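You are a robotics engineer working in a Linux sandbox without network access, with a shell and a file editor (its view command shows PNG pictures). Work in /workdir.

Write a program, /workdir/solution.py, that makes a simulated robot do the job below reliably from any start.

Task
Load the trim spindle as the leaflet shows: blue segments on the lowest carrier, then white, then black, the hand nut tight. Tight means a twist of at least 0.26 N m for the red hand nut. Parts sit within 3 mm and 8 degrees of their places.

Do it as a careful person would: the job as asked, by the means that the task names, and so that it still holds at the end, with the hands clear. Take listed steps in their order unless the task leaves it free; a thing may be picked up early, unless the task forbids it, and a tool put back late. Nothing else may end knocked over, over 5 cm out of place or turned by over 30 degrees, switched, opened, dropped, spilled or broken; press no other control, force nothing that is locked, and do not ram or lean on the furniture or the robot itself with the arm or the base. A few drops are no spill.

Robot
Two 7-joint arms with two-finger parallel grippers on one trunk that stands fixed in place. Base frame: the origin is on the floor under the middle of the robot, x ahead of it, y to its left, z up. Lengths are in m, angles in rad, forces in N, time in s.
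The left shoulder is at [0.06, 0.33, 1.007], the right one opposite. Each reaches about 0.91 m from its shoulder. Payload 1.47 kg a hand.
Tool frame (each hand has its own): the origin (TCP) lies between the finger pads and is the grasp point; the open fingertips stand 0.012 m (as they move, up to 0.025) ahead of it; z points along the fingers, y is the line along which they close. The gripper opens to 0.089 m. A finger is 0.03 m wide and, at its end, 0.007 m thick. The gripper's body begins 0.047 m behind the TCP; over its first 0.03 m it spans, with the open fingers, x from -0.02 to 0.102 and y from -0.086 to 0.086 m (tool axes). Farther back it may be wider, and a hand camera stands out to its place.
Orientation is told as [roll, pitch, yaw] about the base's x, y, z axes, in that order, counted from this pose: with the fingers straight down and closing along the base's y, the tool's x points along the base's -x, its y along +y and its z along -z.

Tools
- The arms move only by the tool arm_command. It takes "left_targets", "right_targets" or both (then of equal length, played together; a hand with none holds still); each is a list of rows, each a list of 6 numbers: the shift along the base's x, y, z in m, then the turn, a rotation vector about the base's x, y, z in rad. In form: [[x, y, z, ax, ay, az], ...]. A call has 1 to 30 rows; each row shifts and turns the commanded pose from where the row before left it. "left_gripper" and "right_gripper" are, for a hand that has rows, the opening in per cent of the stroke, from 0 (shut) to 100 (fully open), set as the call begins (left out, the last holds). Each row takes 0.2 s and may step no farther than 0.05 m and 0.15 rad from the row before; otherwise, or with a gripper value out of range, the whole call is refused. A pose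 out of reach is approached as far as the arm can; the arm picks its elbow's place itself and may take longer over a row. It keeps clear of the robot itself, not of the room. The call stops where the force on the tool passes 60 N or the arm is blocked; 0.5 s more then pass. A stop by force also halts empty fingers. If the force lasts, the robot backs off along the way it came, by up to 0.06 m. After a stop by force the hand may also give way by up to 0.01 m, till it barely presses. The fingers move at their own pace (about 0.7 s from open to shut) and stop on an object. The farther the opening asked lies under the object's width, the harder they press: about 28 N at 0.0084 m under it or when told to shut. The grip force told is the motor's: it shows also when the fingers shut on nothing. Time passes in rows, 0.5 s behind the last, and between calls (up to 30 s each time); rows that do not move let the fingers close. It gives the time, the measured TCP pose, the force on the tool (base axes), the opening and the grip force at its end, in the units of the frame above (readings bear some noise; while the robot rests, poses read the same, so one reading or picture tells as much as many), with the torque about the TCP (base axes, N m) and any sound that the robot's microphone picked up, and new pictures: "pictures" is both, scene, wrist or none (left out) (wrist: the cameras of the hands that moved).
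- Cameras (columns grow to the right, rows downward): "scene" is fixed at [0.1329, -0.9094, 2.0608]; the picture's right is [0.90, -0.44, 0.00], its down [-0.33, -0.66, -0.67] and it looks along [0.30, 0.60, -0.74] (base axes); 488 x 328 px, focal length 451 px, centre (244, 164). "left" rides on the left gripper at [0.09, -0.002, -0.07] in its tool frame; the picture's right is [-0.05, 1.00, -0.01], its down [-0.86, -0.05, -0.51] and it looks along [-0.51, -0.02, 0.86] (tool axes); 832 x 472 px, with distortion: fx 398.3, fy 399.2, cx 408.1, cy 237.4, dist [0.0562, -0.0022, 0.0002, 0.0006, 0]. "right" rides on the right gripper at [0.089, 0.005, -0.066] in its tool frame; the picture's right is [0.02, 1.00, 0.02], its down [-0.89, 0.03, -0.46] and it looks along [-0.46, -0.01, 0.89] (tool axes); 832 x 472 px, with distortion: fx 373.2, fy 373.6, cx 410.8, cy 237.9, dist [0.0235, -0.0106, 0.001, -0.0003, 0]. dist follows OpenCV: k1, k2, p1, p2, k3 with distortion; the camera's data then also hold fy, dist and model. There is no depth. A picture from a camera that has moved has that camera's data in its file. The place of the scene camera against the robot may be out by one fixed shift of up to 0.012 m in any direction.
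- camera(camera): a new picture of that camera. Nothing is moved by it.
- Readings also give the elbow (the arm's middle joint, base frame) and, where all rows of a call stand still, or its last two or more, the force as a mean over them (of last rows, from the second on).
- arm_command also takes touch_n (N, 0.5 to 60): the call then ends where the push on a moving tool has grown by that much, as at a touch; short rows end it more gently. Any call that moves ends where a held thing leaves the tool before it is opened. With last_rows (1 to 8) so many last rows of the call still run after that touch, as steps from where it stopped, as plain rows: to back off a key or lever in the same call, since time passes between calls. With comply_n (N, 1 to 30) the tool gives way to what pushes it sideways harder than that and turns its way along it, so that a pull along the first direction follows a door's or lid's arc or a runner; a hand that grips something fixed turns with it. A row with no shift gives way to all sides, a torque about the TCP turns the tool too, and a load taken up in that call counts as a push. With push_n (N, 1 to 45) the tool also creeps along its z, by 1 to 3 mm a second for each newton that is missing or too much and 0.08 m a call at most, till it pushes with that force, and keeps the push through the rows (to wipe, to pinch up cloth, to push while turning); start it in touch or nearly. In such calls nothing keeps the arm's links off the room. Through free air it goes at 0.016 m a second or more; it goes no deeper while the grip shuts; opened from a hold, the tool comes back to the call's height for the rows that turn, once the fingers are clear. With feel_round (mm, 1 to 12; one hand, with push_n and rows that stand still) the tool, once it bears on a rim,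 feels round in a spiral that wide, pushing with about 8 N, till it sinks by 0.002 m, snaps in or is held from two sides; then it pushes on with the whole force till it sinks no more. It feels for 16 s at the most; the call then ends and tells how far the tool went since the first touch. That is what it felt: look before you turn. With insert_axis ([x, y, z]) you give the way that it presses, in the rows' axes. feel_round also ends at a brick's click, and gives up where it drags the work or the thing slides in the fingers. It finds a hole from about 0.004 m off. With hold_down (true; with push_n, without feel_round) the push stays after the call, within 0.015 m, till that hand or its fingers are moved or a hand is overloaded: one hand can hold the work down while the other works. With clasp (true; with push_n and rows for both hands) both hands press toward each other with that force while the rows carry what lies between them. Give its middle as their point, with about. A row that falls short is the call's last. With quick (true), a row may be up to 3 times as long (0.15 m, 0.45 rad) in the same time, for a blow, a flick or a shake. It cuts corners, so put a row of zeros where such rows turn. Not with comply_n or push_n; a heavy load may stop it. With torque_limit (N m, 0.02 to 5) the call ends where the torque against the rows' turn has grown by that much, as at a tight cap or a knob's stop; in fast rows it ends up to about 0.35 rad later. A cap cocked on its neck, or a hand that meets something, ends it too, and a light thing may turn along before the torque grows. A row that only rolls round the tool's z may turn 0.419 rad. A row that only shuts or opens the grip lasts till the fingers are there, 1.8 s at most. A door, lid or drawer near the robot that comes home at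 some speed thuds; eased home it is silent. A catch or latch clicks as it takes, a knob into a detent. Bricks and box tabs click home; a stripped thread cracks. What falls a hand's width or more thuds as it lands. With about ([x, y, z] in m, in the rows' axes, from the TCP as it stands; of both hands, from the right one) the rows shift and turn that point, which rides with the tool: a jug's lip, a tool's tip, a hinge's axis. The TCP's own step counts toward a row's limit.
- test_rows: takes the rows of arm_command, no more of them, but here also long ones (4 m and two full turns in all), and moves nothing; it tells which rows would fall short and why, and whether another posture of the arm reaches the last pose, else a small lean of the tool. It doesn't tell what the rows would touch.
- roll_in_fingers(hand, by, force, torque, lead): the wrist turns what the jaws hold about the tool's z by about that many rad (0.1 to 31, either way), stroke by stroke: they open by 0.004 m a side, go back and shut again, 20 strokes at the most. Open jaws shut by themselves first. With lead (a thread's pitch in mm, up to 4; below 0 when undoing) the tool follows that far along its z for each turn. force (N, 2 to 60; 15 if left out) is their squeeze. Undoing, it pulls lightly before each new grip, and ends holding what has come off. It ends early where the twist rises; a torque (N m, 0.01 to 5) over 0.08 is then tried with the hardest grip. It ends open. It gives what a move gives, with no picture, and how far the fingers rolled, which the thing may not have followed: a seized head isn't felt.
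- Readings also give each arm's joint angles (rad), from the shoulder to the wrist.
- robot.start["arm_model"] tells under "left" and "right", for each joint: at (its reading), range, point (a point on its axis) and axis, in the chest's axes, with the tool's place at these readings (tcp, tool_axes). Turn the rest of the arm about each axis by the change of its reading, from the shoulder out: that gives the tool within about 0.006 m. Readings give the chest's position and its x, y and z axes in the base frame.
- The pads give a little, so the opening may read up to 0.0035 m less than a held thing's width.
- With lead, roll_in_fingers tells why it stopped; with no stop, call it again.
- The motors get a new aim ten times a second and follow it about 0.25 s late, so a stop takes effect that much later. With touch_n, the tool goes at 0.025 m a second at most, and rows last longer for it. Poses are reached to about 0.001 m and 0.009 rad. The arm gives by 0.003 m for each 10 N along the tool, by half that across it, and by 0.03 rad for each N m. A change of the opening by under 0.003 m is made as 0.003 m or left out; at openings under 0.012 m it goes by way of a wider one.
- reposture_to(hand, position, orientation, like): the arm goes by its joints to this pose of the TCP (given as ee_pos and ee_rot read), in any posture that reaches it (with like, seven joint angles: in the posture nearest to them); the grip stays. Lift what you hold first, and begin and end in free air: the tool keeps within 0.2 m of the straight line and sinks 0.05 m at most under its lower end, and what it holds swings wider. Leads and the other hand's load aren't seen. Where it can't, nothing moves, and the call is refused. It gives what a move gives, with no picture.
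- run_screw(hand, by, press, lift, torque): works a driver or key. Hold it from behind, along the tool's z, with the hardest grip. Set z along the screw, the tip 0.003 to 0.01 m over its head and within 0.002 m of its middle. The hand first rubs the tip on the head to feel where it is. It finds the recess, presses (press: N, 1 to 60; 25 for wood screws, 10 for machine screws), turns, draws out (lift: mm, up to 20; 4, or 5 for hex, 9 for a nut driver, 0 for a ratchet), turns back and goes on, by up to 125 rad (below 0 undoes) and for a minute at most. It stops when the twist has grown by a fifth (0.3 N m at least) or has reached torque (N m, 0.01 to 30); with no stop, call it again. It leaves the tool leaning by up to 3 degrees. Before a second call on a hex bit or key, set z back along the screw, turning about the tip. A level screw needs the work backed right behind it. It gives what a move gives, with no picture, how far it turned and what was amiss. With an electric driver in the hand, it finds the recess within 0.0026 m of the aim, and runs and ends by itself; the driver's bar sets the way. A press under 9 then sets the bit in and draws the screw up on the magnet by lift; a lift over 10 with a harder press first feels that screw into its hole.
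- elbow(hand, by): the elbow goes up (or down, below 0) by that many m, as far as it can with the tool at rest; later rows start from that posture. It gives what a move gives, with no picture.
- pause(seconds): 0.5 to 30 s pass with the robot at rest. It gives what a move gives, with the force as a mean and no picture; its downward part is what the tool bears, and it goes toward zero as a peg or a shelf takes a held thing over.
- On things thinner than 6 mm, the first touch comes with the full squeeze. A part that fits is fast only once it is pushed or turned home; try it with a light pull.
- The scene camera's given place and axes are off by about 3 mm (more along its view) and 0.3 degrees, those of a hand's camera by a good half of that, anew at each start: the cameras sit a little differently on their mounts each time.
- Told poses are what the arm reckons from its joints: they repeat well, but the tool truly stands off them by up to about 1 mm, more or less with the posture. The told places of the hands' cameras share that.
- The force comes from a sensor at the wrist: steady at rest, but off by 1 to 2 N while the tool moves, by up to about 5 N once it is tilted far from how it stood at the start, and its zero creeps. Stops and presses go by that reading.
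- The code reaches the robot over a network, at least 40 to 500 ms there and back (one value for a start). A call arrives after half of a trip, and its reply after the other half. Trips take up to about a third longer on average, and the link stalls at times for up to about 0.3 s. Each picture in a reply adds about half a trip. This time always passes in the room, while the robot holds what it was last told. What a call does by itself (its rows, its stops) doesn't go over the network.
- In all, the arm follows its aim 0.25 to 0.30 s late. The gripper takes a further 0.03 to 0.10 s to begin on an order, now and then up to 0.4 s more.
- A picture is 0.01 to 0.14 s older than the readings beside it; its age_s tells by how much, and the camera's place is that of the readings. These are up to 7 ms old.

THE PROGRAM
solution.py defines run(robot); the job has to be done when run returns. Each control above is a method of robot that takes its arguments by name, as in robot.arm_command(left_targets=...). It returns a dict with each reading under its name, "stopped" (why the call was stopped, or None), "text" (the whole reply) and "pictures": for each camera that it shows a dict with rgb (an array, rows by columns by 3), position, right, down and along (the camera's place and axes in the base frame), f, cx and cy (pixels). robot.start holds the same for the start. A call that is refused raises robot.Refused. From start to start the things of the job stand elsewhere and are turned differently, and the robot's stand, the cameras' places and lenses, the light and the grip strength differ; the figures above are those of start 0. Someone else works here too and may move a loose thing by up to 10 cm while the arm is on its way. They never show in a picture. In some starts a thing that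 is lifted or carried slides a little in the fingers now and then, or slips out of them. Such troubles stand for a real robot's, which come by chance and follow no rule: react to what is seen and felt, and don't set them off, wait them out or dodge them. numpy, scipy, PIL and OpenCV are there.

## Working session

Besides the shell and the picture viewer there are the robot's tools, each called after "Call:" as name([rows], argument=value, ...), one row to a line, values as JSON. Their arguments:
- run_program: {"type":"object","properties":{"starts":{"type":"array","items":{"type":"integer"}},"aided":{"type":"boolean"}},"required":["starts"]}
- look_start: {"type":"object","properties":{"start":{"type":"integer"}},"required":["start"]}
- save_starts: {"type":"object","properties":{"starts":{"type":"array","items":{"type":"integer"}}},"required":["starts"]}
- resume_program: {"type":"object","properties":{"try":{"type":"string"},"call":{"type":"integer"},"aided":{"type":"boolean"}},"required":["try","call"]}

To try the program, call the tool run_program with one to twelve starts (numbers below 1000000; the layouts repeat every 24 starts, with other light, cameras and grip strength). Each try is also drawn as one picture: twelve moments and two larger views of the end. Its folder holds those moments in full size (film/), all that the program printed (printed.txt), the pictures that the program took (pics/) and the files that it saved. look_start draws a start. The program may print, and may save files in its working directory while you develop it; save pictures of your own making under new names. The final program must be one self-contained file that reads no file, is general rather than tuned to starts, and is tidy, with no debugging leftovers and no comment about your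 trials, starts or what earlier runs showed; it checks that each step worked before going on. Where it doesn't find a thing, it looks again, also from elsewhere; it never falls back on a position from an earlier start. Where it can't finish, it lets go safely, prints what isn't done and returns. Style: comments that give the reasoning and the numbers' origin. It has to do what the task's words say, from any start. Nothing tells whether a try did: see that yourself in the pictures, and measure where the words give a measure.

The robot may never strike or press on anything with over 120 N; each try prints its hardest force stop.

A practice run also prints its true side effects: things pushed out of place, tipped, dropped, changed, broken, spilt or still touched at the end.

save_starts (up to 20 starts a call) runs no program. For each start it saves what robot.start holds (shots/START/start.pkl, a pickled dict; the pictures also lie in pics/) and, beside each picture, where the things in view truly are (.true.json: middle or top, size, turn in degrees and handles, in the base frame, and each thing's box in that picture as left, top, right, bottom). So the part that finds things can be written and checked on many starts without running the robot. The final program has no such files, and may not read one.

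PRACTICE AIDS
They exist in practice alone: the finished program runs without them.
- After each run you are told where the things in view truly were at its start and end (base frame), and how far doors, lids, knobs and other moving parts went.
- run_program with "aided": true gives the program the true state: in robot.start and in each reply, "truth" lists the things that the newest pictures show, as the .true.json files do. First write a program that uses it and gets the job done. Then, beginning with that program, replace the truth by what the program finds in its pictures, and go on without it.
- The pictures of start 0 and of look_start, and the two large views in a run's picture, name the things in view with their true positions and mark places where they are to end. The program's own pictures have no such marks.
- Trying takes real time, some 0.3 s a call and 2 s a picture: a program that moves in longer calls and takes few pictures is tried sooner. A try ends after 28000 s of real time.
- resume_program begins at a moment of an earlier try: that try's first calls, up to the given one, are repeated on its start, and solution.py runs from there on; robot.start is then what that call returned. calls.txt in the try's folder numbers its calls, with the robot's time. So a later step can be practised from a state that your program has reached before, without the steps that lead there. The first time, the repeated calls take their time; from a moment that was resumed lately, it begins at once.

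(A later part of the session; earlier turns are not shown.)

View /workdir/dev/scenes0.png

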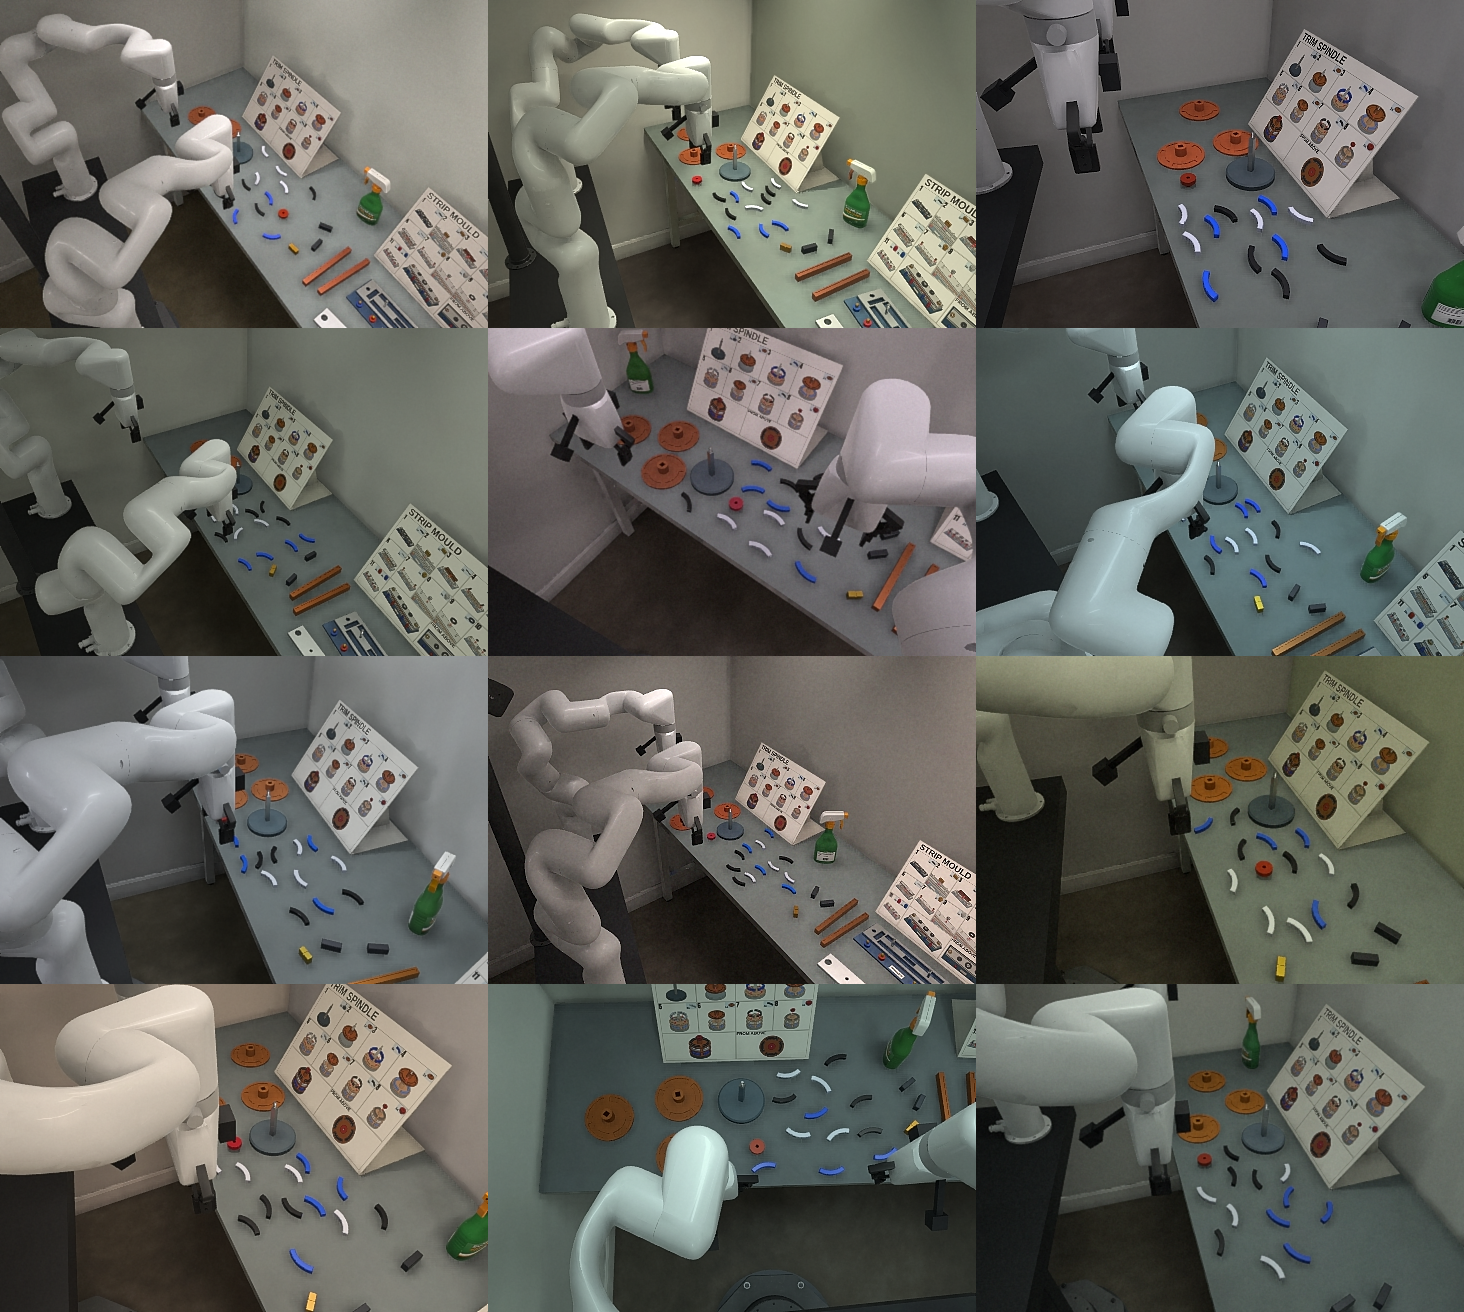

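View /workdir/dev/scenes1.png

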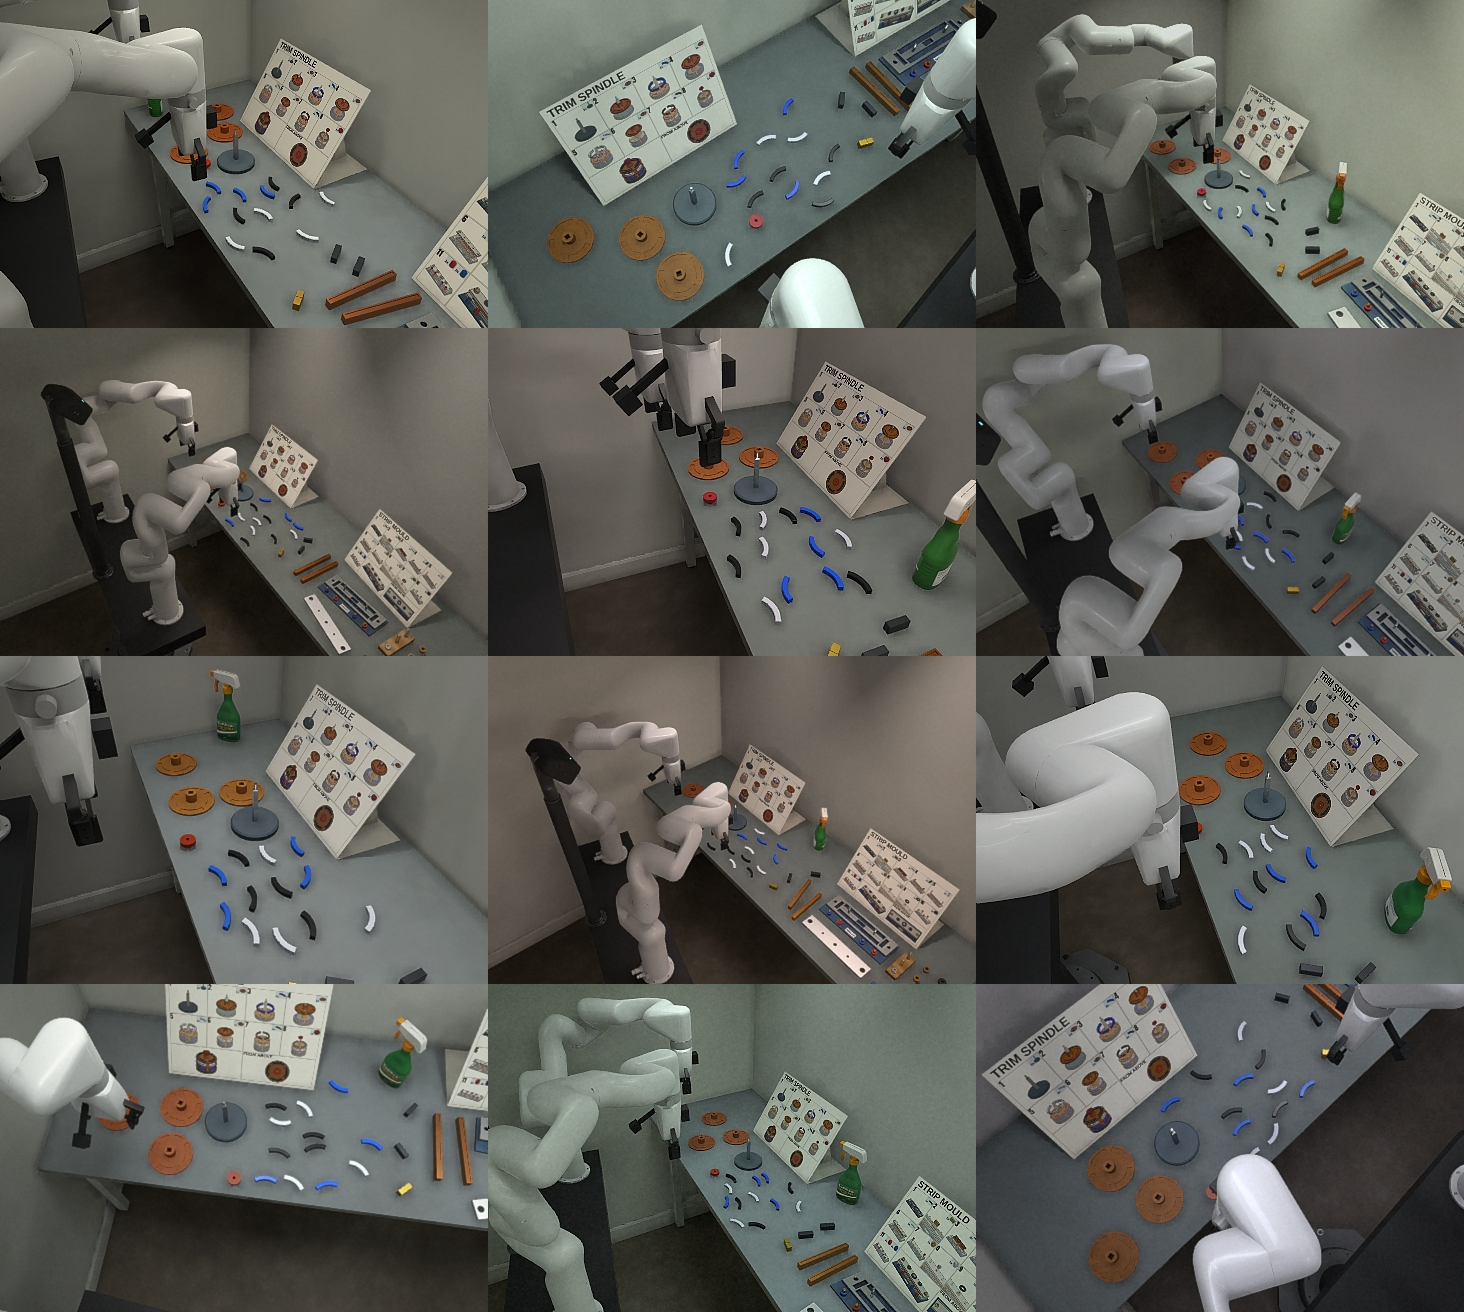

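```bash
cd /workdir; cat > dev/base.py <<'E'
import numpy as np, cv2, pickle
from scipy.spatial.transform import Rotation as Rot
R0=np.diag([-1.,1.,-1.])
def R_of(rpy): return Rot.from_euler('xyz',rpy).as_matrix()@R0
class Bot:
    def __init__(s,robot):
        s.r=robot; s.last=robot.start; s.n=0
        s.p={h:np.array(robot.start[h+'_ee_pos'],float) for h in('left','right')}
        s.R={h:R_of(robot.start[h+'_ee_rot']) for h in('left','right')}
    def sync(s,h):
        s.p[h]=np.array(s.last[h+'_ee_pos'],float); s.R[h]=R_of(s.last[h+'_ee_rot'])
    def move(s,h,p=None,rpy=None,grip=None,step=0.04,n=None,R=None,**kw):
        p=s.p[h] if p is None else np.array(p,float)
        if R is None: R=s.R[h] if rpy is None else R_of(rpy)
        d=p-s.p[h]; w=Rot.from_matrix(R@s.R[h].T).as_rotvec()
        n=n or int(max(1,np.ceil(np.linalg.norm(d)/step),np.ceil(np.linalg.norm(w)/0.14)))
        rows=[[*map(float,d/n),*map(float,w/n)]]*n
        a={h+'_targets':rows}
        if grip is not None: a[h+'_gripper']=float(grip)
        s.last=s.r.arm_command(**a,**kw)
        s.p[h]=p; s.R[h]=R
        L=s.last
        print('move',h,np.round(p,4),'->',L[h+'_ee_pos'],L[h+'_ee_rot'],'F',L[h+'_force'],'T',L[h+'_wrist_torque'],'w',L[h+'_width'],L[h+'_gripper_force'],L['stopped'],'t',L['clock'])
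        if L['stopped']: s.sync(h)
        return L
    def pic(s,h,name):
        L=s.r.camera(camera=h)
        P=dict(L['pictures'][h]); P['state']={k:v for k,v in s.last.items() if k!='pictures'}; P['truth']=L.get('truth'); P['hand']=h
        pickle.dump(P,open(f'{name}.pkl','wb'))
        return L
E
cat dev/base.py > solution.py; cat >> solution.py <<'E'
def run(robot):
    b=Bot(robot)
    T=robot.start['truth']
    print(T)
    if isinstance(T,dict): T=T['things']
    st=[t for t in T if t['name']=='spindle stand'][0]
    car=[t for t in T if t['name']=='trim carrier']
    z0=st['foot_top_z'][0]; sx,sy=st['centre'][:2]
    L=b.move('left',[sx+0.10,sy+0.03,z0+0.26],[0,-0.35,0]); print(L['text']); print(L.keys())
    L=b.pic('left','leaf1'); print(L['text']); print(L.keys())
    b.move('left',[sx+0.14,sy+0.10,z0+0.20],[0,-0.2,0]); b.pic('left','leaf2')
    b.move('left',[sx+0.14,sy-0.03,z0+0.20],[0,-0.2,0]); b.pic('left','leaf3')
    b.move('left',[sx-0.04,sy,z0+0.16],[0,0,0]); b.pic('left','stand1')
    b.move('left',[sx,sy,z0+0.16],[0,0,0]); b.pic('left','stand2')
    b.move('left',[sx-0.04,sy,z0+0.16],[0,0,0])
    b.move('left',[sx-0.05,sy,z0+0.08],[0,-0.6,0]); b.pic('left','stand3')
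    b.move('left',[sx-0.05,sy,z0+0.16],[0,0,0])
    cx,cy=car[0]['centre'][:2]
    b.move('left',[cx+0.02,cy,z0+0.16],[0,0,0]); b.pic('left','car0')
    b.move('left',[cx+0.02,cy,z0+0.07],[0,0,0]); b.pic('left','car1')
    b.move('left',[cx+0.04,cy,z0+0.07],[0,0.53,0]); b.pic('left','car2')
    b.move('left',[cx-0.04,cy,z0+0.07],[0,-0.7,0]); b.pic('left','car3')
    b.move('left',[cx-0.04,cy,z0+0.25],[0,0,0])
    b.move('right',[0.66,-0.04,z0+0.25],[0,0.5,0]); b.pic('right','seg0')
    b.move('right',[0.68,-0.07,z0+0.08],[0,0,0]); b.pic('right','seg1')
    b.move('right',[0.68,-0.12,z0+0.045],[0,0,0]); b.pic('right','nut1')
    b.move('right',[0.68,-0.027,z0+0.04],[0,0,0]); b.pic('right','seg2')
    b.move('right',[0.51,-0.047,z0+0.06],[0,-0.7,0]); b.pic('right','seg3')
    b.move('right',[0.51,-0.047,z0+0.06],[0,0,0.9]); b.pic('right','seg4')
    print(robot.test_rows(right_targets=[[0.3,0.3,0,0,0,0],[0,0,0,0,0,2],[0,0,0,0,0,2]]))
E
```

```text
(no output)
```

Call:
run_program(starts=[0], aided=true)

```text
start 0: the program ran to its end; ended at 41 s after 36 calls; force stops 0; side effects: none; picture: runs/004_start0/film.png
truly, at the start (base frame, m): spindle stand middle [0.673, 0.232, 0.798], turned -106.0 degrees; trim carrier middle [0.538, 0.325, 0.752], turned -87.0 degrees; blue trim segment middle [0.53, 0.211, 0.743], turned -163.0 degrees; blue trim segment middle [0.602, -0.177, 0.743], turned 149.0 degrees; blue trim segment middle [0.527, -0.047, 0.743], turned 59.0 degrees; blue trim segment middle [0.673, -0.027, 0.743], turned -98.0 degrees; trim carrier middle [0.689, 0.382, 0.752], turned -68.0 degrees; white trim segment middle [0.676, 0.074, 0.743], turned -120.0 degrees; white trim segment middle [0.768, 0.188, 0.743],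 turned 78.0 degrees; white trim segment middle [0.775, 0.067, 0.743], turned 102.0 degrees; white trim segment middle [0.749, -0.008, 0.743], turned -96.0 degrees; trim carrier middle [0.627, 0.506, 0.752], turned -72.0 degrees; black trim segment middle [0.623, 0.068, 0.743], turned 92.0 degrees; black trim segment middle [0.516, 0.074, 0.743], turned 108.0 degrees; black trim segment middle [0.831, -0.079, 0.743], turned -108.0 degrees; black trim segment middle [0.615, -0.057, 0.743], turned 94.0 degrees
truly, at the end (base frame, m): spindle stand middle [0.628, 0.174, 0.798], turned -106.0 degrees; trim carrier middle [0.538, 0.325, 0.752], turned -87.0 degrees; blue trim segment middle [0.53, 0.211, 0.743], turned -163.0 degrees; blue trim segment middle [0.602, -0.177, 0.743], turned 149.0 degrees; blue trim segment middle [0.527, -0.047, 0.743], turned 59.0 degrees; blue trim segment middle [0.673, -0.027, 0.743], turned -98.0 degrees; trim carrier middle [0.689, 0.382, 0.752], turned -68.0 degrees; white trim segment middle [0.676, 0.074, 0.743], turned -120.0 degrees; white trim segment middle [0.768, 0.188, 0.743], turned 78.0 degrees; white trim segment middle [0.775, 0.067, 0.743], turned 102.0 degrees; white trim segment middle [0.749, -0.008, 0.743], turned -96.0 degrees; trim carrier middle [0.627, 0.506, 0.752], turned -72.0 degrees; black trim segment middle [0.623, 0.068, 0.743], turned 92.0 degrees; black trim segment middle [0.516, 0.074, 0.743], turned 108.0 degrees; black trim segment middle [0.831, -0.079, 0.743], turned -108.0 degrees; black trim segment middle [0.615, -0.057, 0.743], turned 94.0 degrees
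ort by 0.137 m and 0.0 rad; no clear posture reaches the last pose from here)', 'truth': [{'name': 'spindle stand', 'centre': [0.628, 0.174, 0.798], 'size': [0.118, 0.118, 0.124], 'yaw': -106.0, 'tilt': 0, 'foot_top_z': [0.736, 0.86]}, {'name': 'trim carrier', 'centre': [0.538, 0.325, 0.752], 'size': [0.122, 0.122, 0.032], 'yaw': -87.0, 'tilt': 0, 'foot_top_z': [0.736, 0.768]}, {'name': 'blue trim segment', 'centre': [0.53, 0.211, 0.743], 'size': [0.062, 0.019, 0.013], 'yaw': -163.0, 'tilt': 0, 'foot_top_z': [0.736, 0.749]}, {'name': 'blue trim segment', 'centre': [0.602, -0.177, 0.743], 'size': [0.062, 0.019, 0.013], 'yaw': 149.0, 'tilt': 0, 'foot_top_z': [0.736, 0.749]}, {'name': 'blue trim segment', 'centre': [0.527, -0.047, 0.743], 'size': [0.062, 0.019, 0.013], 'yaw': 59.0, 'tilt': 0, 'foot_top_z': [0.736, 0.749]}, {'name': 'blue trim segment', 'centre': [0.673, -0.027, 0.743], 'size': [0.062, 0.019, 0.013], 'yaw': -98.0, 'tilt': 0, 'foot_top_z': [0.736, 0.749]}, {'name': 'trim carrier', 'centre': [0.689, 0.382, 0.752], 'size': [0.122, 0.122, 0.032], 'yaw': -68.0, 'tilt': 0, 'foot_top_z': [0.736, 0.768]}, {'name': 'white trim segment', 'centre': [0.676, 0.074, 0.743], 'size': [0.062, 0.019, 0.013], 'yaw': -120.0, 'tilt': 0, 'foot_top_z': [0.736, 0.749]}, {'name': 'white trim segment', 'centre': [0.768, 0.188, 0.743], 'size': [0.062, 0.019, 0.013], 'yaw': 78.0, 'tilt': 0, 'foot_top_z': [0.736, 0.749]}, {'name': 'white trim segment', 'centre': [0.775, 0.067, 0.743], 'size': [0.062, 0.019, 0.013], 'yaw': 102.0, 'tilt': 0, 'foot_top_z': [0.736, 0.749]}, {'name': 'white trim segment', 'centre': [0.749, -0.008, 0.743], 'size': [0.062, 0.019, 0.013], 'yaw': -96.0, 'tilt': 0, 'foot_top_z': [0.736, 0.749]}, {'name': 'trim carrier', 'centre': [0.627, 0.506, 0.752], 'size': [0.122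, 0.122, 0.032], 'yaw': -72.0, 'tilt': 0, 'foot_top_z': [0.736, 0.768]}, {'name': 'black trim segment', 'centre': [0.623, 0.068, 0.743], 'size': [0.062, 0.019, 0.013], 'yaw': 92.0, 'tilt': 0, 'foot_top_z': [0.736, 0.749]}, {'name': 'black trim segment', 'centre': [0.516, 0.074, 0.743], 'size': [0.062, 0.019, 0.013], 'yaw': 108.0, 'tilt': 0, 'foot_top_z': [0.736, 0.749]}, {'name': 'black trim segment', 'centre': [0.831, -0.079, 0.743], 'size': [0.062, 0.019, 0.013], 'yaw': -108.0, 'tilt': 0, 'foot_top_z': [0.736, 0.749]}, {'name': 'black trim segment', 'centre': [0.615, -0.057, 0.743], 'size': [0.062, 0.019, 0.013], 'yaw': 94.0, 'tilt': 0, 'foot_top_z': [0.736, 0.749]}], 'pictures': {}}
```

```bash
cd /workdir/runs/004_start0; ls . pics; cut -c1-700 printed.txt; cat calls.txt | cut -c1-200 | head -20
```

```text
.:
calls.txt
car0.pkl
car1.pkl
car2.pkl
car3.pkl
film
film.png
leaf1.pkl
leaf2.pkl
leaf3.pkl
nut1.pkl
pics
printed.txt
seg0.pkl
seg1.pkl
seg2.pkl
seg3.pkl
seg4.pkl
solution.py
stand1.pkl
stand2.pkl
stand3.pkl

pics:
000_left.json
000_left.png
000_right.json
000_right.png
000_scene.json
000_scene.png
002_left.json
002_left.png
005_left.json
005_left.png
007_left.json
007_left.png
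009_left.json
009_left.png
012_left.json
012_left.png
015_left.json
015_left.png
019_left.json
019_left.png
021_left.json
021_left.png
024_left.json
024_left.png
026_left.json
026_left.png
030_right.json
030_right.png
032_right.json
032_right.png
035_right.json
035_right.png
037_right.json
037_right.png
039_right.json
039_right.png
042_right.json
042_right.png
[{'name': 'spindle stand', 'centre': [0.673, 0.232, 0.798], 'size': [0.118, 0.118, 0.124], 'yaw': -106.0, 'tilt': 0, 'foot_top_z': [0.736, 0.86]}, {'name': 'trim carrier', 'centre': [0.538, 0.325, 0.752], 'size': [0.122, 0.122, 0.032], 'yaw': -87.0, 'tilt': 0, 'foot_top_z': [0.736, 0.768]}, {'name': 'blue trim segment', 'centre': [0.53, 0.211, 0.743], 'size': [0.062, 0.019, 0.013], 'yaw': -163.0, 'tilt': 0, 'foot_top_z': [0.736, 0.749]}, {'name': 'blue trim segment', 'centre': [0.602, -0.177, 0.743], 'size': [0.062, 0.019, 0.013], 'yaw': 149.0, 'tilt': 0, 'foot_top_z': [0.736, 0.749]}, {'name': 'blue trim segment', 'centre': [0.527, -0.047, 0.743], 'size': [0.062, 0.019, 0.013], 'yaw': 59.0,
move left [0.773 0.262 0.996] -> [0.7732, 0.2633, 0.9957] [0.002, -0.345, -0.003] F [-0.4, 0.0, -0.2] T [-0.01, -0.06, 0.0] w 0.0888 0.1 None t 3.3
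clock: 3.3
left_ee_pos: [0.7732, 0.2633, 0.9957]
left_ee_rot: [0.002, -0.345, -0.003]
left_force: [-0.4, 0.0, -0.2]
left_wrist_torque: [-0.01, -0.06, 0.0]
left_width: 0.0888
left_gripper_force: 0.1
left_joint angles: [2.684, -0.815, -2.178, 1.183, -0.798, 1.133, -2.686]
left_elbow: [0.2888, 0.3949, 1.186]
right_ee_pos: [0.4426, -0.1334, 1.0204]
right_ee_rot: [0.0, 0.002, 0.002]
right_force: [0.2, 0.4, 0.1]
right_wrist_torque: [-0.06, 0.03, 0.0]
right_width: 0.0888
right_gripper_force: 0.1
right_joint angles: [0.983, -0.18, -0.471, 2.058, -0.086, 1.246, -2.595]
right_elbow: [0.0761, -0.349, 1.3041]
left joints allow a turn about the tool's z of: [0.349, -5.934]
chest position: [0.0001, 0.0001, 1.0069]
chest axes: [[1.0, 0.0, 0.0], [0.0, 1.0, 0.0], [0.0, 0.0, 1.0]]
dict_keys(['stopped', 'text', 'clock', 'left_ee_pos', 'left_ee_rot', 'left_force', 'left_wrist_torque', 'left_width', 'left_gripper_force', 'left_joint angles', 'left_elbow', 'right_ee_pos', 'right_ee_rot', 'right_force', 'right_wrist_torque', 'right_width', 'right_gripper_force', 'right_joint angles', 'right_elbow', "left joints allow a turn about the tool's z of", 'chest position', 'chest axes', 'truth', 'pictures'])
taken
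dict_keys(['stopped', 'text', 'taken', 'truth', 'pictures'])
move left [0.813 0.332 0.936] -> [0.8126, 0.3329, 0.9342] [-0.004, -0.199, -0.003] F [-0.1, 0.9, -0.4] T [-0.13, -0.02, -0.02] w 0.0888 0.0 None t 5.2
move left [0.813 0.202 0.936] -> [0.8106, 0.2561, 0.9351] [0.0, -0.206, 0.0] F [0.0, -0.2, 0.3] T [0.02, 0.0, 0.0] w 0.0888 0.1 None t 7.1
move left [0.633 0.232 0.896] -> [0.6289, 0.2864, 0.8955] [0.0, -0.016, -0.002] F [-0.5, -0.6, 0.3] T [0.09, -0.04, 0.01] w 0.0888 0.1 None t 9.3
move left [0.673 0.232 0.896] -> [0.6698, 0.2876, 0.8952] [-0.004, -0.005, 0.0] F [-0.1, -0.1, 0.2] T [0.01, -0.01, -0.01] w 0.0888 0.1 None t 10.8
move left [0.633 0.232 0.896] -> [0.6299, 0.287, 0.8955] [-0.002, -0.012, 0.0] F [-0.1, 0.1, 0.4] T [-0.03, 0.0, 0.0] w 0.0888 0.1 None t 12.3
move left [0.623 0.232 0.816] -> [0.6198, 0.2866, 0.8152] [0.0, -0.608, 0.002] F [-0.3, 0.0, -0.3] T [-0.01, -0.06, -0.01] w 0.0888 0.1 None t 14.1
move left [0.623 0.232 0.896] -> [0.6201, 0.2876, 0.8954] [-0.005, -0.005, -0.006] F [-0.2, -0.5, 0.5] T [0.08, -0.02, 0.0] w 0.0888 0.1 None t 16.3
move left [0.558 0.325 0.896] -> [0.5553, 0.3801, 0.8951] [-0.002, -0.011, -0.005] F [0.1, -0.2, 0.3] T [0.02, 0.0, 0.0] w 0.0888 0.1 None t 17.7
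move left [0.558 0.325 0.806] -> [0.5555, 0.3796, 0.8052] [-0.002, -0.007, -0.003] F [-0.1, -0.5, 0.0] T [0.06, -0.01, -0.01] w 0.0888 0.1 None t 19.4
move left [0.578 0.325 0.806] -> [0.5753, 0.3805, 0.8051] [-0.003, 0.522, 0.0] F [0.1, -0.3, 0.9] T [0.02, -0.06, -0.01] w 0.0888 0.0 None t 21.5
move left [0.498 0.325 0.806] -> [0.4954, 0.3794, 0.8044] [0.0, -0.709, -0.001] F [-0.6, 0.6, -0.2] T [-0.07, -0.09, -0.07] w 0.0888 0.1 None t 25.3
move left [0.498 0.325 0.986] -> [0.4949, 0.3794, 0.804] [0.016, -0.703, -0.019] F [-0.6, 0.0, -0.6] T [0.0, -0.12, 0.0] w 0.0888 0.1 stopped in row 1 (left hand): the arm was blocked; the commanded pose is now the measured one t 27.1
move right [ 0.66  -0.04   0.986] -> [0.5943, -0.068, 0.9949] [-0.003, 0.352, 0.003] F [0.4, 0.1, 0.0] T [0.0, 0.07, 0.01] w 0.0888 0.1 None t 29.3
move right [ 0.68  -0.07   0.816] -> [0.6145, -0.0986, 0.8255] [-0.004, -0.145, 0.003] F [0.4, 0.3, 0.5] T [-0.05, 0.07, 0.0] w 0.0888 0.1 None t 31.8
move right [ 0.68  -0.12   0.781] -> [0.6138, -0.1477, 0.7903] [-0.004, -0.145, 0.005] F [0.1, 0.7, 0.5] T [-0.1, 0.03, -0.01] w 0.0888 0.0 None t 33.3
move right [ 0.68  -0.027  0.776] -> [0.6145, -0.0551, 0.7842] [-0.007, -0.143, 0.004] F [0.2, 0.1, 0.4] T [-0.03, 0.02, 0.0] w 0.0888 0.0 None t 35.0
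move right [ 0.51  -0.047  0.796] -> [0.4441, -0.0751, 0.8047] [-0.004, -0.843, 0.005] F [-0.2, 1.7, 0.4] T [-0.2, 0.0, -0.18] w 0.0888 0.1 None t 37.2
move right [ 0.51  -0.047  0.796] -> [0.4451, -0.0747, 0.8056] [-0.002, -0.145, 0.899] F [0.3, 0.6, -0.1] T [-0.1, 0.05, -0.01] w 0.0888 0.0 None t 40.5
{'stopped': None, 'text': 'right hand would fall short: row 1, 2, 3 (row 1: joint 7 at its end (1 is at the shoulder); short by 0.137 m and 0.0 rad; no clear posture reaches the last pose from here)', 'right hand would fall short': 'row 1, 2, 3 (row 1: joint 7 at its end (1 is at the shoulder); short by 0.137 m and 0.0 rad; no clear posture reaches the last pose from here)', 'truth': [{'name': 'spindle stand', 'centre': [0.628, 0.174, 0.798], 'size': [0.118, 0.118, 0.124], 'yaw': -106.0, 'tilt': 0, 'foot_top_z': [0.736, 0.86]}, {'name': 'trim carrier', 'centre': [0.538, 0.325, 0.752], 'size': [0.122, 0.122, 0.032], 'yaw': -87.0, 'tilt': 0, 'foot_top_z': [0.736, 0.768]}, {'name': 'blue trim s
1 3.3 s arm_command
2 3.5 s camera
3 5.2 s arm_command
4 5.5 s camera
5 7.1 s arm_command
6 7.3 s camera
7 9.3 s arm_command
8 9.5 s camera
9 10.8 s arm_command
10 11.0 s camera
11 12.3 s arm_command
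12 14.1 s arm_command
13 14.3 s camera
14 16.3 s arm_command
15 17.7 s arm_command
16 17.9 s camera
17 19.4 s arm_command
18 19.6 s camera
19 21.5 s arm_command
20 21.7 s camera
```

View /workdir/runs/004_start0/film.png

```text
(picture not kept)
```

View /workdir/runs/004_start0/pics/002_left.png

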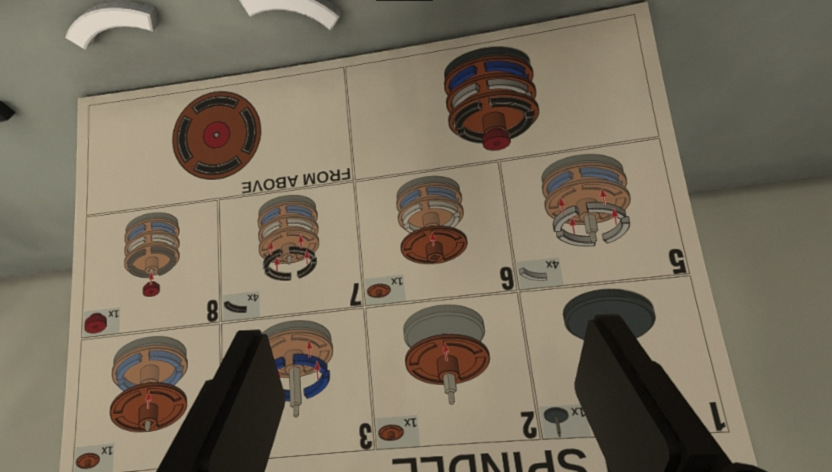

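```bash
cd /workdir; cat > dev/mont.py <<'E'
import sys,pickle,numpy as np,cv2
out=sys.argv[1]; cols=int(sys.argv[2]); ims=[]
for f in sys.argv[3:]:
    im=pickle.load(open(f,'rb'))['rgb'][:,:,::-1] if f.endswith('pkl') else cv2.imread(f)
    im=np.ascontiguousarray(im[::-1,::-1]); cv2.putText(im,f.split('/')[-1],(5,15),0,0.5,(0,255,255)); ims.append(im)
while len(ims)%cols: ims.append(ims[0]*0)
cv2.imwrite(out,np.vstack([np.hstack(ims[i:i+cols]) for i in range(0,len(ims),cols)]))
E
cd runs/004_start0; python3 ../../dev/mont.py ../../dev/m1.png 2 leaf2.pkl leaf3.pkl stand1.pkl stand3.pkl car1.pkl nut1.pkl
```

```text
(no output)
```

View /workdir/dev/m1.png

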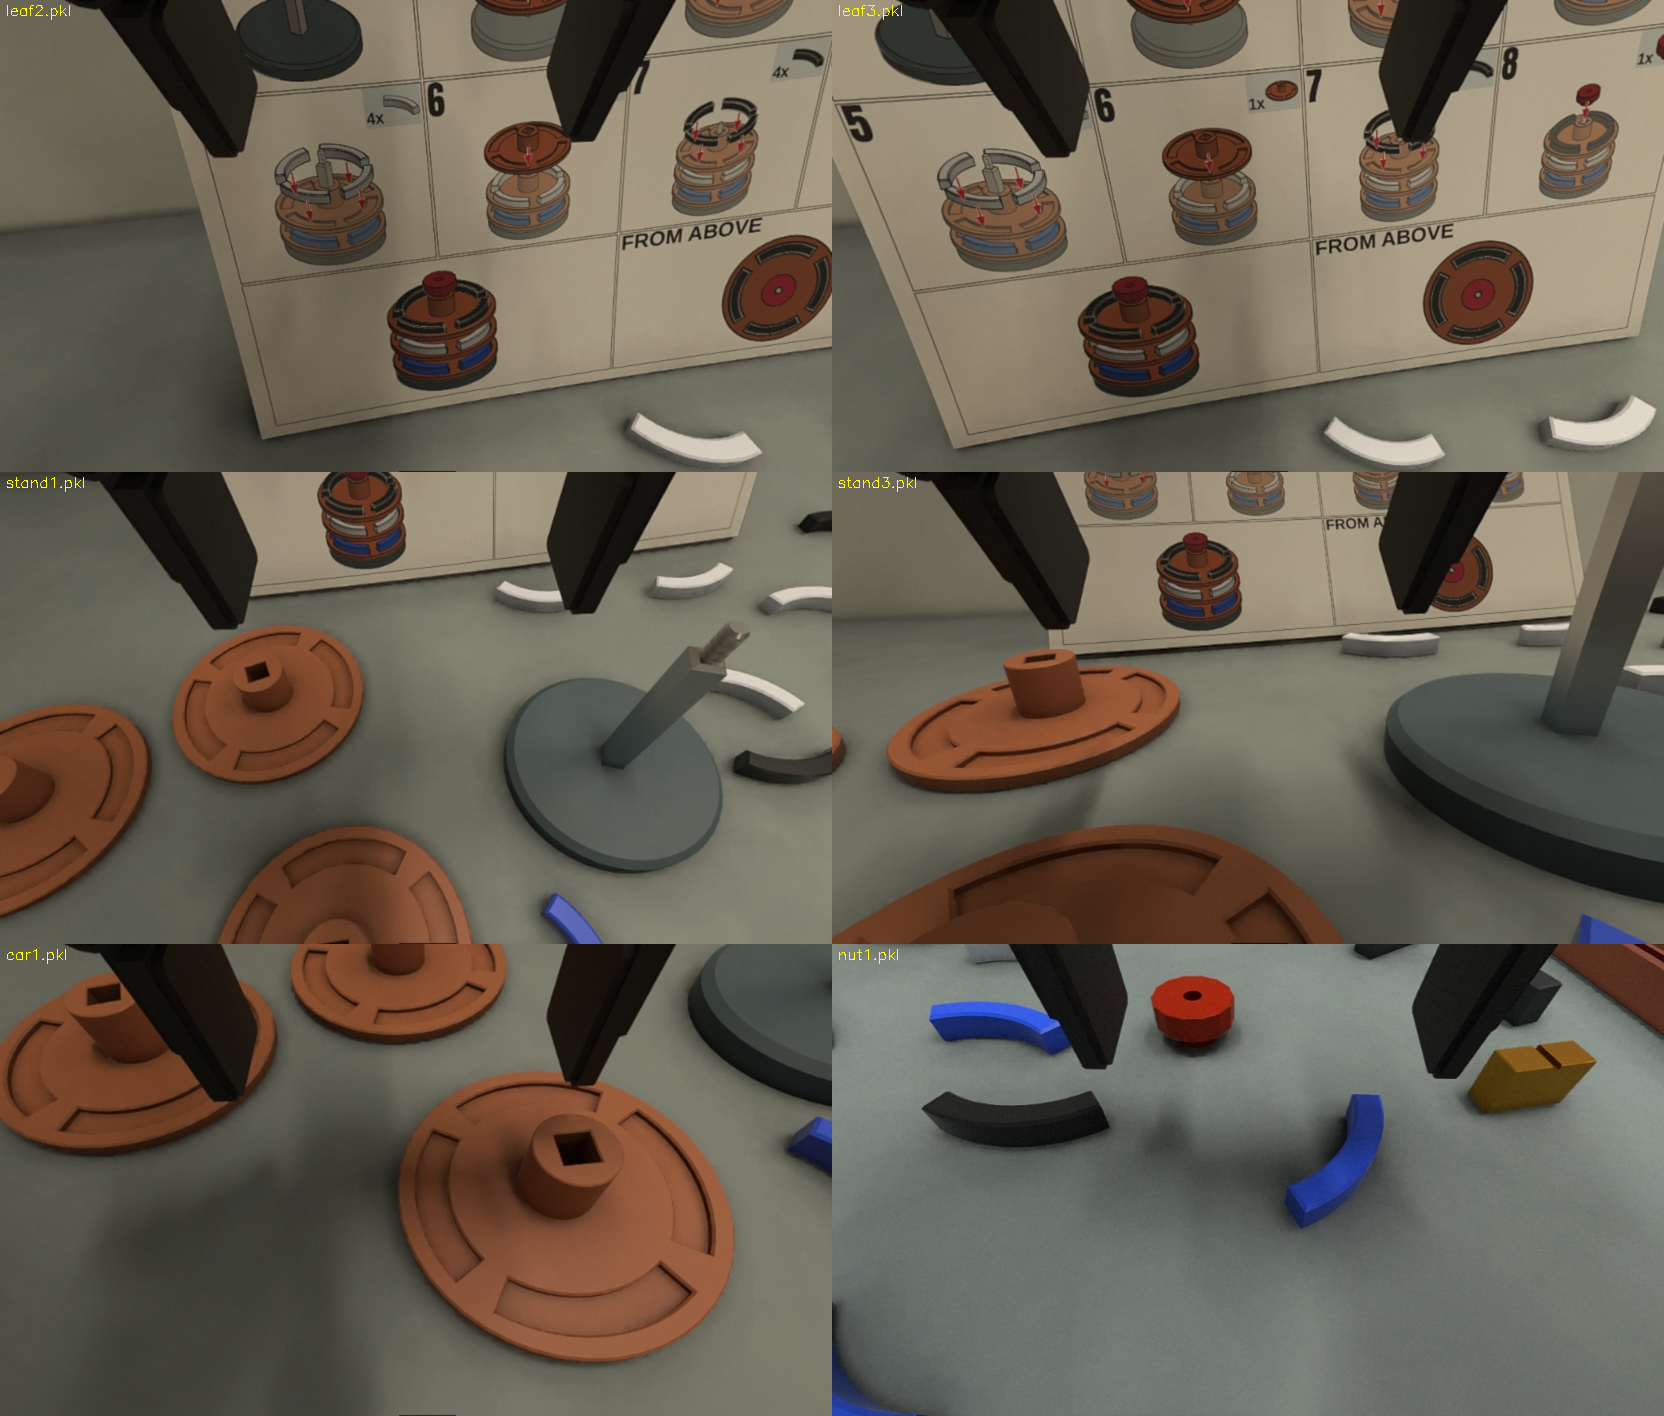

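```bash
cd /workdir; cat > dev/base.py <<'E'
import numpy as np, cv2, pickle
from scipy.spatial.transform import Rotation as Rot
R0=np.diag([-1.,1.,-1.])
SH={'left':np.array([0.06,0.33]),'right':np.array([0.06,-0.33])}
def wrap(a): return (a+np.pi)%(2*np.pi)-np.pi
def rv(v): return Rot.from_rotvec(v).as_matrix()
def R_of(rpy): return Rot.from_euler('xyz',rpy).as_matrix()@R0
def tool(yaw,pitch=0,roll=0): return R_of([roll,pitch,yaw])
def split(R):
    z=R[:,2]; ax=np.cross([0,0,-1],z); s=np.linalg.norm(ax)
    lean=ax/s*np.arctan2(s,-z[2]) if s>1e-9 else np.zeros(3)
    M=rv(-lean)@R@R0
    return np.arctan2(M[1,0],M[0,0]),lean
class Bot:
    def __init__(s,robot):
        s.r=robot; s.last=robot.start; s.truth=robot.start.get('truth')
    def p(s,h): return np.array(s.last[h+'_ee_pos'],float)
    def R(s,h): return R_of(s.last[h+'_ee_rot'])
    def rows(s,h,rows,grip=None,tag='',**kw):
        a={h+'_targets':[[float(x) for x in r] for r in rows]}
        if grip is not None: a[h+'_gripper']=float(grip)
        return s.got(h,s.r.arm_command(**a,**kw),tag)
    def got(s,h,L,tag=''):
        s.last=L; s.truth=L.get('truth')
        ex={k:v for k,v in L.items() if k not in s.r.start and 'allow' not in k}
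        print(tag,h[0],L[h+'_ee_pos'],L[h+'_ee_rot'],'F',L[h+'_force'],'T',L[h+'_wrist_torque'],'w',L[h+'_width'],L[h+'_gripper_force'],'q',np.round(L[h+'_joint angles'],2).tolist(),L['stopped'] or '',ex or '')
        return L
    def move(s,h,p=None,R=None,grip=None,step=0.04,n=None,**kw):
        p0,Ra=s.p(h),s.R(h)
        p=p0 if p is None else np.array(p,float)
        if R is None: R=Ra
        y0,l0=split(Ra); y1,l1=split(R)
        az=lambda q: np.arctan2(*(q[:2]-SH[h])[::-1])
        sg=1 if h=='left' else -1
        q=sg*s.last[h+'_joint angles'][6]-(az(p)-az(p0))
        dy=wrap(q+y1-y0)-q
        n=n or int(max(1,np.ceil(np.linalg.norm(p-p0)/step),np.ceil((abs(dy)+np.linalg.norm(l1-l0))/0.14)))
        rows=[];Rp=Ra
        for i in range(1,n+1):
            t=i/n; Rn=rv(l0+(l1-l0)*t)@tool(y0+dy*t)
            rows.append([*((p-p0)/n),*Rot.from_matrix(Rn@Rp.T).as_rotvec()]); Rp=Rn
        for i in range(0,n,30): L=s.rows(h,rows[i:i+30],grip,**kw)
        print('      err mm',np.round((s.p(h)-p)*1e3,1),'mrad',np.round(Rot.from_matrix(s.R(h)@R.T).as_rotvec()*1e3))
        return L
    def grip(s,h,g): return s.rows(h,[[0]*6],g,tag='grip')
    def pic(s,h,name):
        L=s.r.camera(camera=h)
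        P=dict(L['pictures'][h]); P['state']={k:v for k,v in s.last.items() if k!='pictures'}; P['truth']=L.get('truth'); P['hand']=h
        pickle.dump(P,open(f'{name}.pkl','wb'))
        return L
    def look(s,h,at,yaw,pitch,dist,name):
        R=tool(yaw,pitch); c=np.array([0.09,0,-0.07]); d=np.array([-0.38,0,0.92])
        s.move(h,np.array(at)-R@(c+d*dist),R); s.pic(h,name)
    def thing(s,name): return [t for t in s.truth if name in t['name']]
E
cat dev/base.py > solution.py; cat >> solution.py <<'E'
def run(robot):
    b=Bot(robot)
    z0=b.thing('stand')[0]['foot_top_z'][0]
    b.move('right',[0.36,-0.50,z0+0.3],tool(-2.0))
    c=b.thing('carrier')[0]['centre']
    for i,y in enumerate([0.6,2.2,3.7,5.2]):
        b.look('left',c,y,0,0.16,f'carA{i}')
    for i,y in enumerate([4.5,3.0,1.5]):
        b.look('left',c,y,0.35,0.17,f'carB{i}')
    b.look('left',c,1.0,-0.45,0.17,f'carC0')
    b.move('left',b.p('left')+[0,0,0.15])
    st=b.thing('stand')[0]['centre']
    b.look('left',st,0.6,0,0.3,f'st_far')
    st=b.thing('stand')[0]['centre']
    for i,y in enumerate([0.4,2.0,3.5,5.0]):
        b.look('left',st,y,0,0.19,f'stA{i}')
        st=b.thing('stand')[0]['centre']
    b.look('left',st,0.3,0,0.22,f'stB0')
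    b.look('left',st,0.3,-0.6,0.2,f'stB1')
    b.move('left',b.p('left')+[0,0,0.1])
    b.move('left',[0.5,0.15,z0+0.25],tool(np.pi/2))
    b.move('right',[0.5,-0.15,z0+0.30],tool(np.pi/2,-1.0))
    for g in (100,70,35,20,0):
        b.grip('left',g); b.pic('right',f'grip{g}'); b.pic('left',f'fing{g}')
    b.move('left',[0.5,0.15,z0+0.25],tool(np.pi),grip=20); b.pic('right','gripside')
    b.move('left',[0.36,0.5,z0+0.3],tool(2.0))
    b.move('right',[0.55,-0.1,z0+0.2],tool(-1.5))
    for i,y in enumerate([-0.3,-1.8,-3.3,-4.8]):
        b.look('right',[0.675,-0.11,z0+0.01],y,0,0.135,f'nutA{i}')
    b.look('right',[0.675,-0.11,z0+0.01],-0.3,0,0.15,f'nutB0')
    b.look('right',[0.675,-0.11,z0+0.01],-0.3,-0.5,0.15,f'nutB1')
    b.move('right',[0.6,-0.1,z0+0.1],tool(-1.5))
    print('tracking')
    T=np.array([0.6,-0.1,z0+0.1])
    for k in range(4): b.move('right',T,tool(-1.5))
    for k in range(4): b.rows('right',[[0,0,-0.005,0,0,0]])
    for k in range(5): b.rows('right',[[0.0003,0,0,0,0,0]])
    for k in range(5): b.rows('right',[[0,0.0003,0,0,0,0]])
    for k in range(7): b.rows('right',[[0,-0.0003,0,0,0,0]])
    b.got('right',robot.pause(seconds=3))
E
```

```text
(no output)
```

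Call:
run_program(starts=[0], aided=true)

```text
start 0: the program ran to its end; ended at 149 s after 96 calls; force stops 0; side effects: none; picture: runs/005_start0/film.png
truly, at the start (base frame, m): spindle stand middle [0.673, 0.232, 0.798], turned -106.0 degrees; trim carrier middle [0.538, 0.325, 0.752], turned -87.0 degrees; blue trim segment middle [0.53, 0.211, 0.743], turned -163.0 degrees; blue trim segment middle [0.602, -0.177, 0.743], turned 149.0 degrees; blue trim segment middle [0.527, -0.047, 0.743], turned 59.0 degrees; blue trim segment middle [0.673, -0.027, 0.743], turned -98.0 degrees; trim carrier middle [0.689, 0.382, 0.752], turned -68.0 degrees; white trim segment middle [0.676, 0.074, 0.743], turned -120.0 degrees; white trim segment middle [0.768, 0.188, 0.743], turned 78.0 degrees; white trim segment middle [0.775, 0.067, 0.743], turned 102.0 degrees; white trim segment middle [0.749, -0.008, 0.743], turned -96.0 degrees; trim carrier middle [0.627, 0.506, 0.752], turned -72.0 degrees; black trim segment middle [0.623, 0.068, 0.743], turned 92.0 degrees; black trim segment middle [0.516, 0.074, 0.743], turned 108.0 degrees; black trim segment middle [0.831, -0.079, 0.743], turned -108.0 degrees; black trim segment middle [0.615, -0.057, 0.743], turned 94.0 degrees
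truly, at the end (base frame, m): spindle stand middle [0.673, 0.232, 0.798], turned -106.0 degrees; trim carrier middle [0.538, 0.325, 0.752], turned -87.0 degrees; blue trim segment middle [0.53, 0.211, 0.743], turned -163.0 degrees; blue trim segment middle [0.602, -0.177, 0.743], turned 149.0 degrees; blue trim segment middle [0.527, -0.047, 0.743], turned 59.0 degrees; blue trim segment middle [0.673, -0.027, 0.743], turned -98.0 degrees; trim carrier middle [0.689, 0.382, 0.752], turned -68.0 degrees; white trim segment middle [0.676, 0.074, 0.743], turned -120.0 degrees; white trim segment middle [0.768, 0.188, 0.743], turned 78.0 degrees; white trim segment middle [0.775, 0.067, 0.743], turned 102.0 degrees; white trim segment middle [0.749, -0.008, 0.743], turned -96.0 degrees; trim carrier middle [0.627, 0.506, 0.752], turned -72.0 degrees; black trim segment middle [0.623, 0.068, 0.743], turned 92.0 degrees; black trim segment middle [0.516, 0.074, 0.743], turned 108.0 degrees; black trim segment middle [0.831, -0.079, 0.743], turned -108.0 degrees; black trim segment middle [0.615, -0.057, 0.743], turned 94.0 degrees
987, 0.8166] [0.002, 0.0, -1.501] F [0.3, 0.6, 0.3] T [-0.08, 0.04, -0.01] w 0.0888 0.0 q [0.49, 0.57, -0.1, 1.7, 0.07, 0.87, -1.28]  {'hardest press of base, trunk or arm so far': '70 N', 'stops so far': 1}
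 r [0.6021, -0.0988, 0.8164] [0.0, 0.0, -1.501] F [0.2, 0.7, 0.4] T [-0.1, 0.04, -0.01] w 0.0888 0.1 q [0.49, 0.57, -0.1, 1.7, 0.07, 0.87, -1.28]  {'hardest press of base, trunk or arm so far': '70 N', 'stops so far': 1}
 r [0.6022, -0.0988, 0.8164] [0.0, 0.0, -1.501] F [0.2, 0.6, 0.5] T [-0.09, 0.04, -0.01] w 0.0888 0.0 q [0.49, 0.57, -0.1, 1.7, 0.07, 0.87, -1.28]  {'hardest press of base, trunk or arm so far': '70 N', 'stops so far': 1}
 r [0.6022, -0.0988, 0.8164] [0.0, 0.0, -1.501] F [0.1, 0.8, 0.2] T [-0.11, 0.01, 0.0] w 0.0888 0.1 q [0.49, 0.57, -0.1, 1.7, 0.07, 0.87, -1.28]  {'hardest press of base, trunk or arm so far': '70 N', 'stops so far': 1}
 r [0.6022, -0.0988, 0.8164] [0.0, 0.0, -1.501] F [0.3, 0.5, 0.5] T [-0.07, 0.05, -0.01] w 0.0888 0.2 q [0.49, 0.57, -0.1, 1.7, 0.07, 0.87, -1.28]  {'hardest press of base, trunk or arm so far': '70 N', 'stops so far': 1}
 r [0.6022, -0.0988, 0.8164] [0.0, 0.0, -1.501] F [0.4, 0.5, 0.4] T [-0.07, 0.06, 0.0] w 0.0888 0.1 q [0.49, 0.57, -0.1, 1.7, 0.07, 0.87, -1.28]  {'hardest press of base, trunk or arm so far': '70 N', 'stops so far': 1}
 r [0.6017, -0.0997, 0.8165] [0.0, 0.0, -1.501] F [0.2, 0.6, 0.3] T [-0.09, 0.04, -0.01] w 0.0888 0.1 q [0.49, 0.57, -0.1, 1.71, 0.07, 0.87, -1.28]  {'hardest press of base, trunk or arm so far': '70 N', 'stops so far': 1}
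 r [0.6028, -0.1001, 0.8167] [0.002, 0.0, -1.501] F [0.2, 0.7, 0.5] T [-0.1, 0.03, 0.0] w 0.0888 0.1 q [0.48, 0.57, -0.1, 1.7, 0.07, 0.87, -1.28]  {'hardest press of base, trunk or arm so far': '70 N', 'stops so far': 1}
 r [0.6026, -0.1001, 0.8165] [0.0, 0.0, -1.501] F [0.2, 0.6, 0.3] T [-0.1, 0.04, 0.0] w 0.0888 0.0 q [0.49, 0.57, -0.1, 1.71, 0.07, 0.87, -1.28]  {'hardest press of base, trunk or arm so far': '70 N', 'stops so far': 1}
 r [0.602, -0.101, 0.8163] [0.0, 0.0, -1.501] F [0.4, 0.8, 0.2] T [-0.12, 0.06, -0.01] w 0.0888 0.2 q [0.48, 0.57, -0.1, 1.71, 0.07, 0.87, -1.29]  {'hardest press of base, trunk or arm so far': '70 N', 'stops so far': 1}
 r [0.6021, -0.1009, 0.8164] [0.0, 0.0, -1.501] F [0.4, 0.5, 0.3] T [-0.08, 0.07, -0.01] w 0.0888 0.1 q [0.48, 0.57, -0.1, 1.71, 0.07, 0.87, -1.29]  {'left_mean force': [0.04, -0.24, 0.1], 'right_mean force': [0.45, 0.46, 0.26], 'hardest press of base, trunk or arm so far': '70 N', 'stops so far': 1}
```

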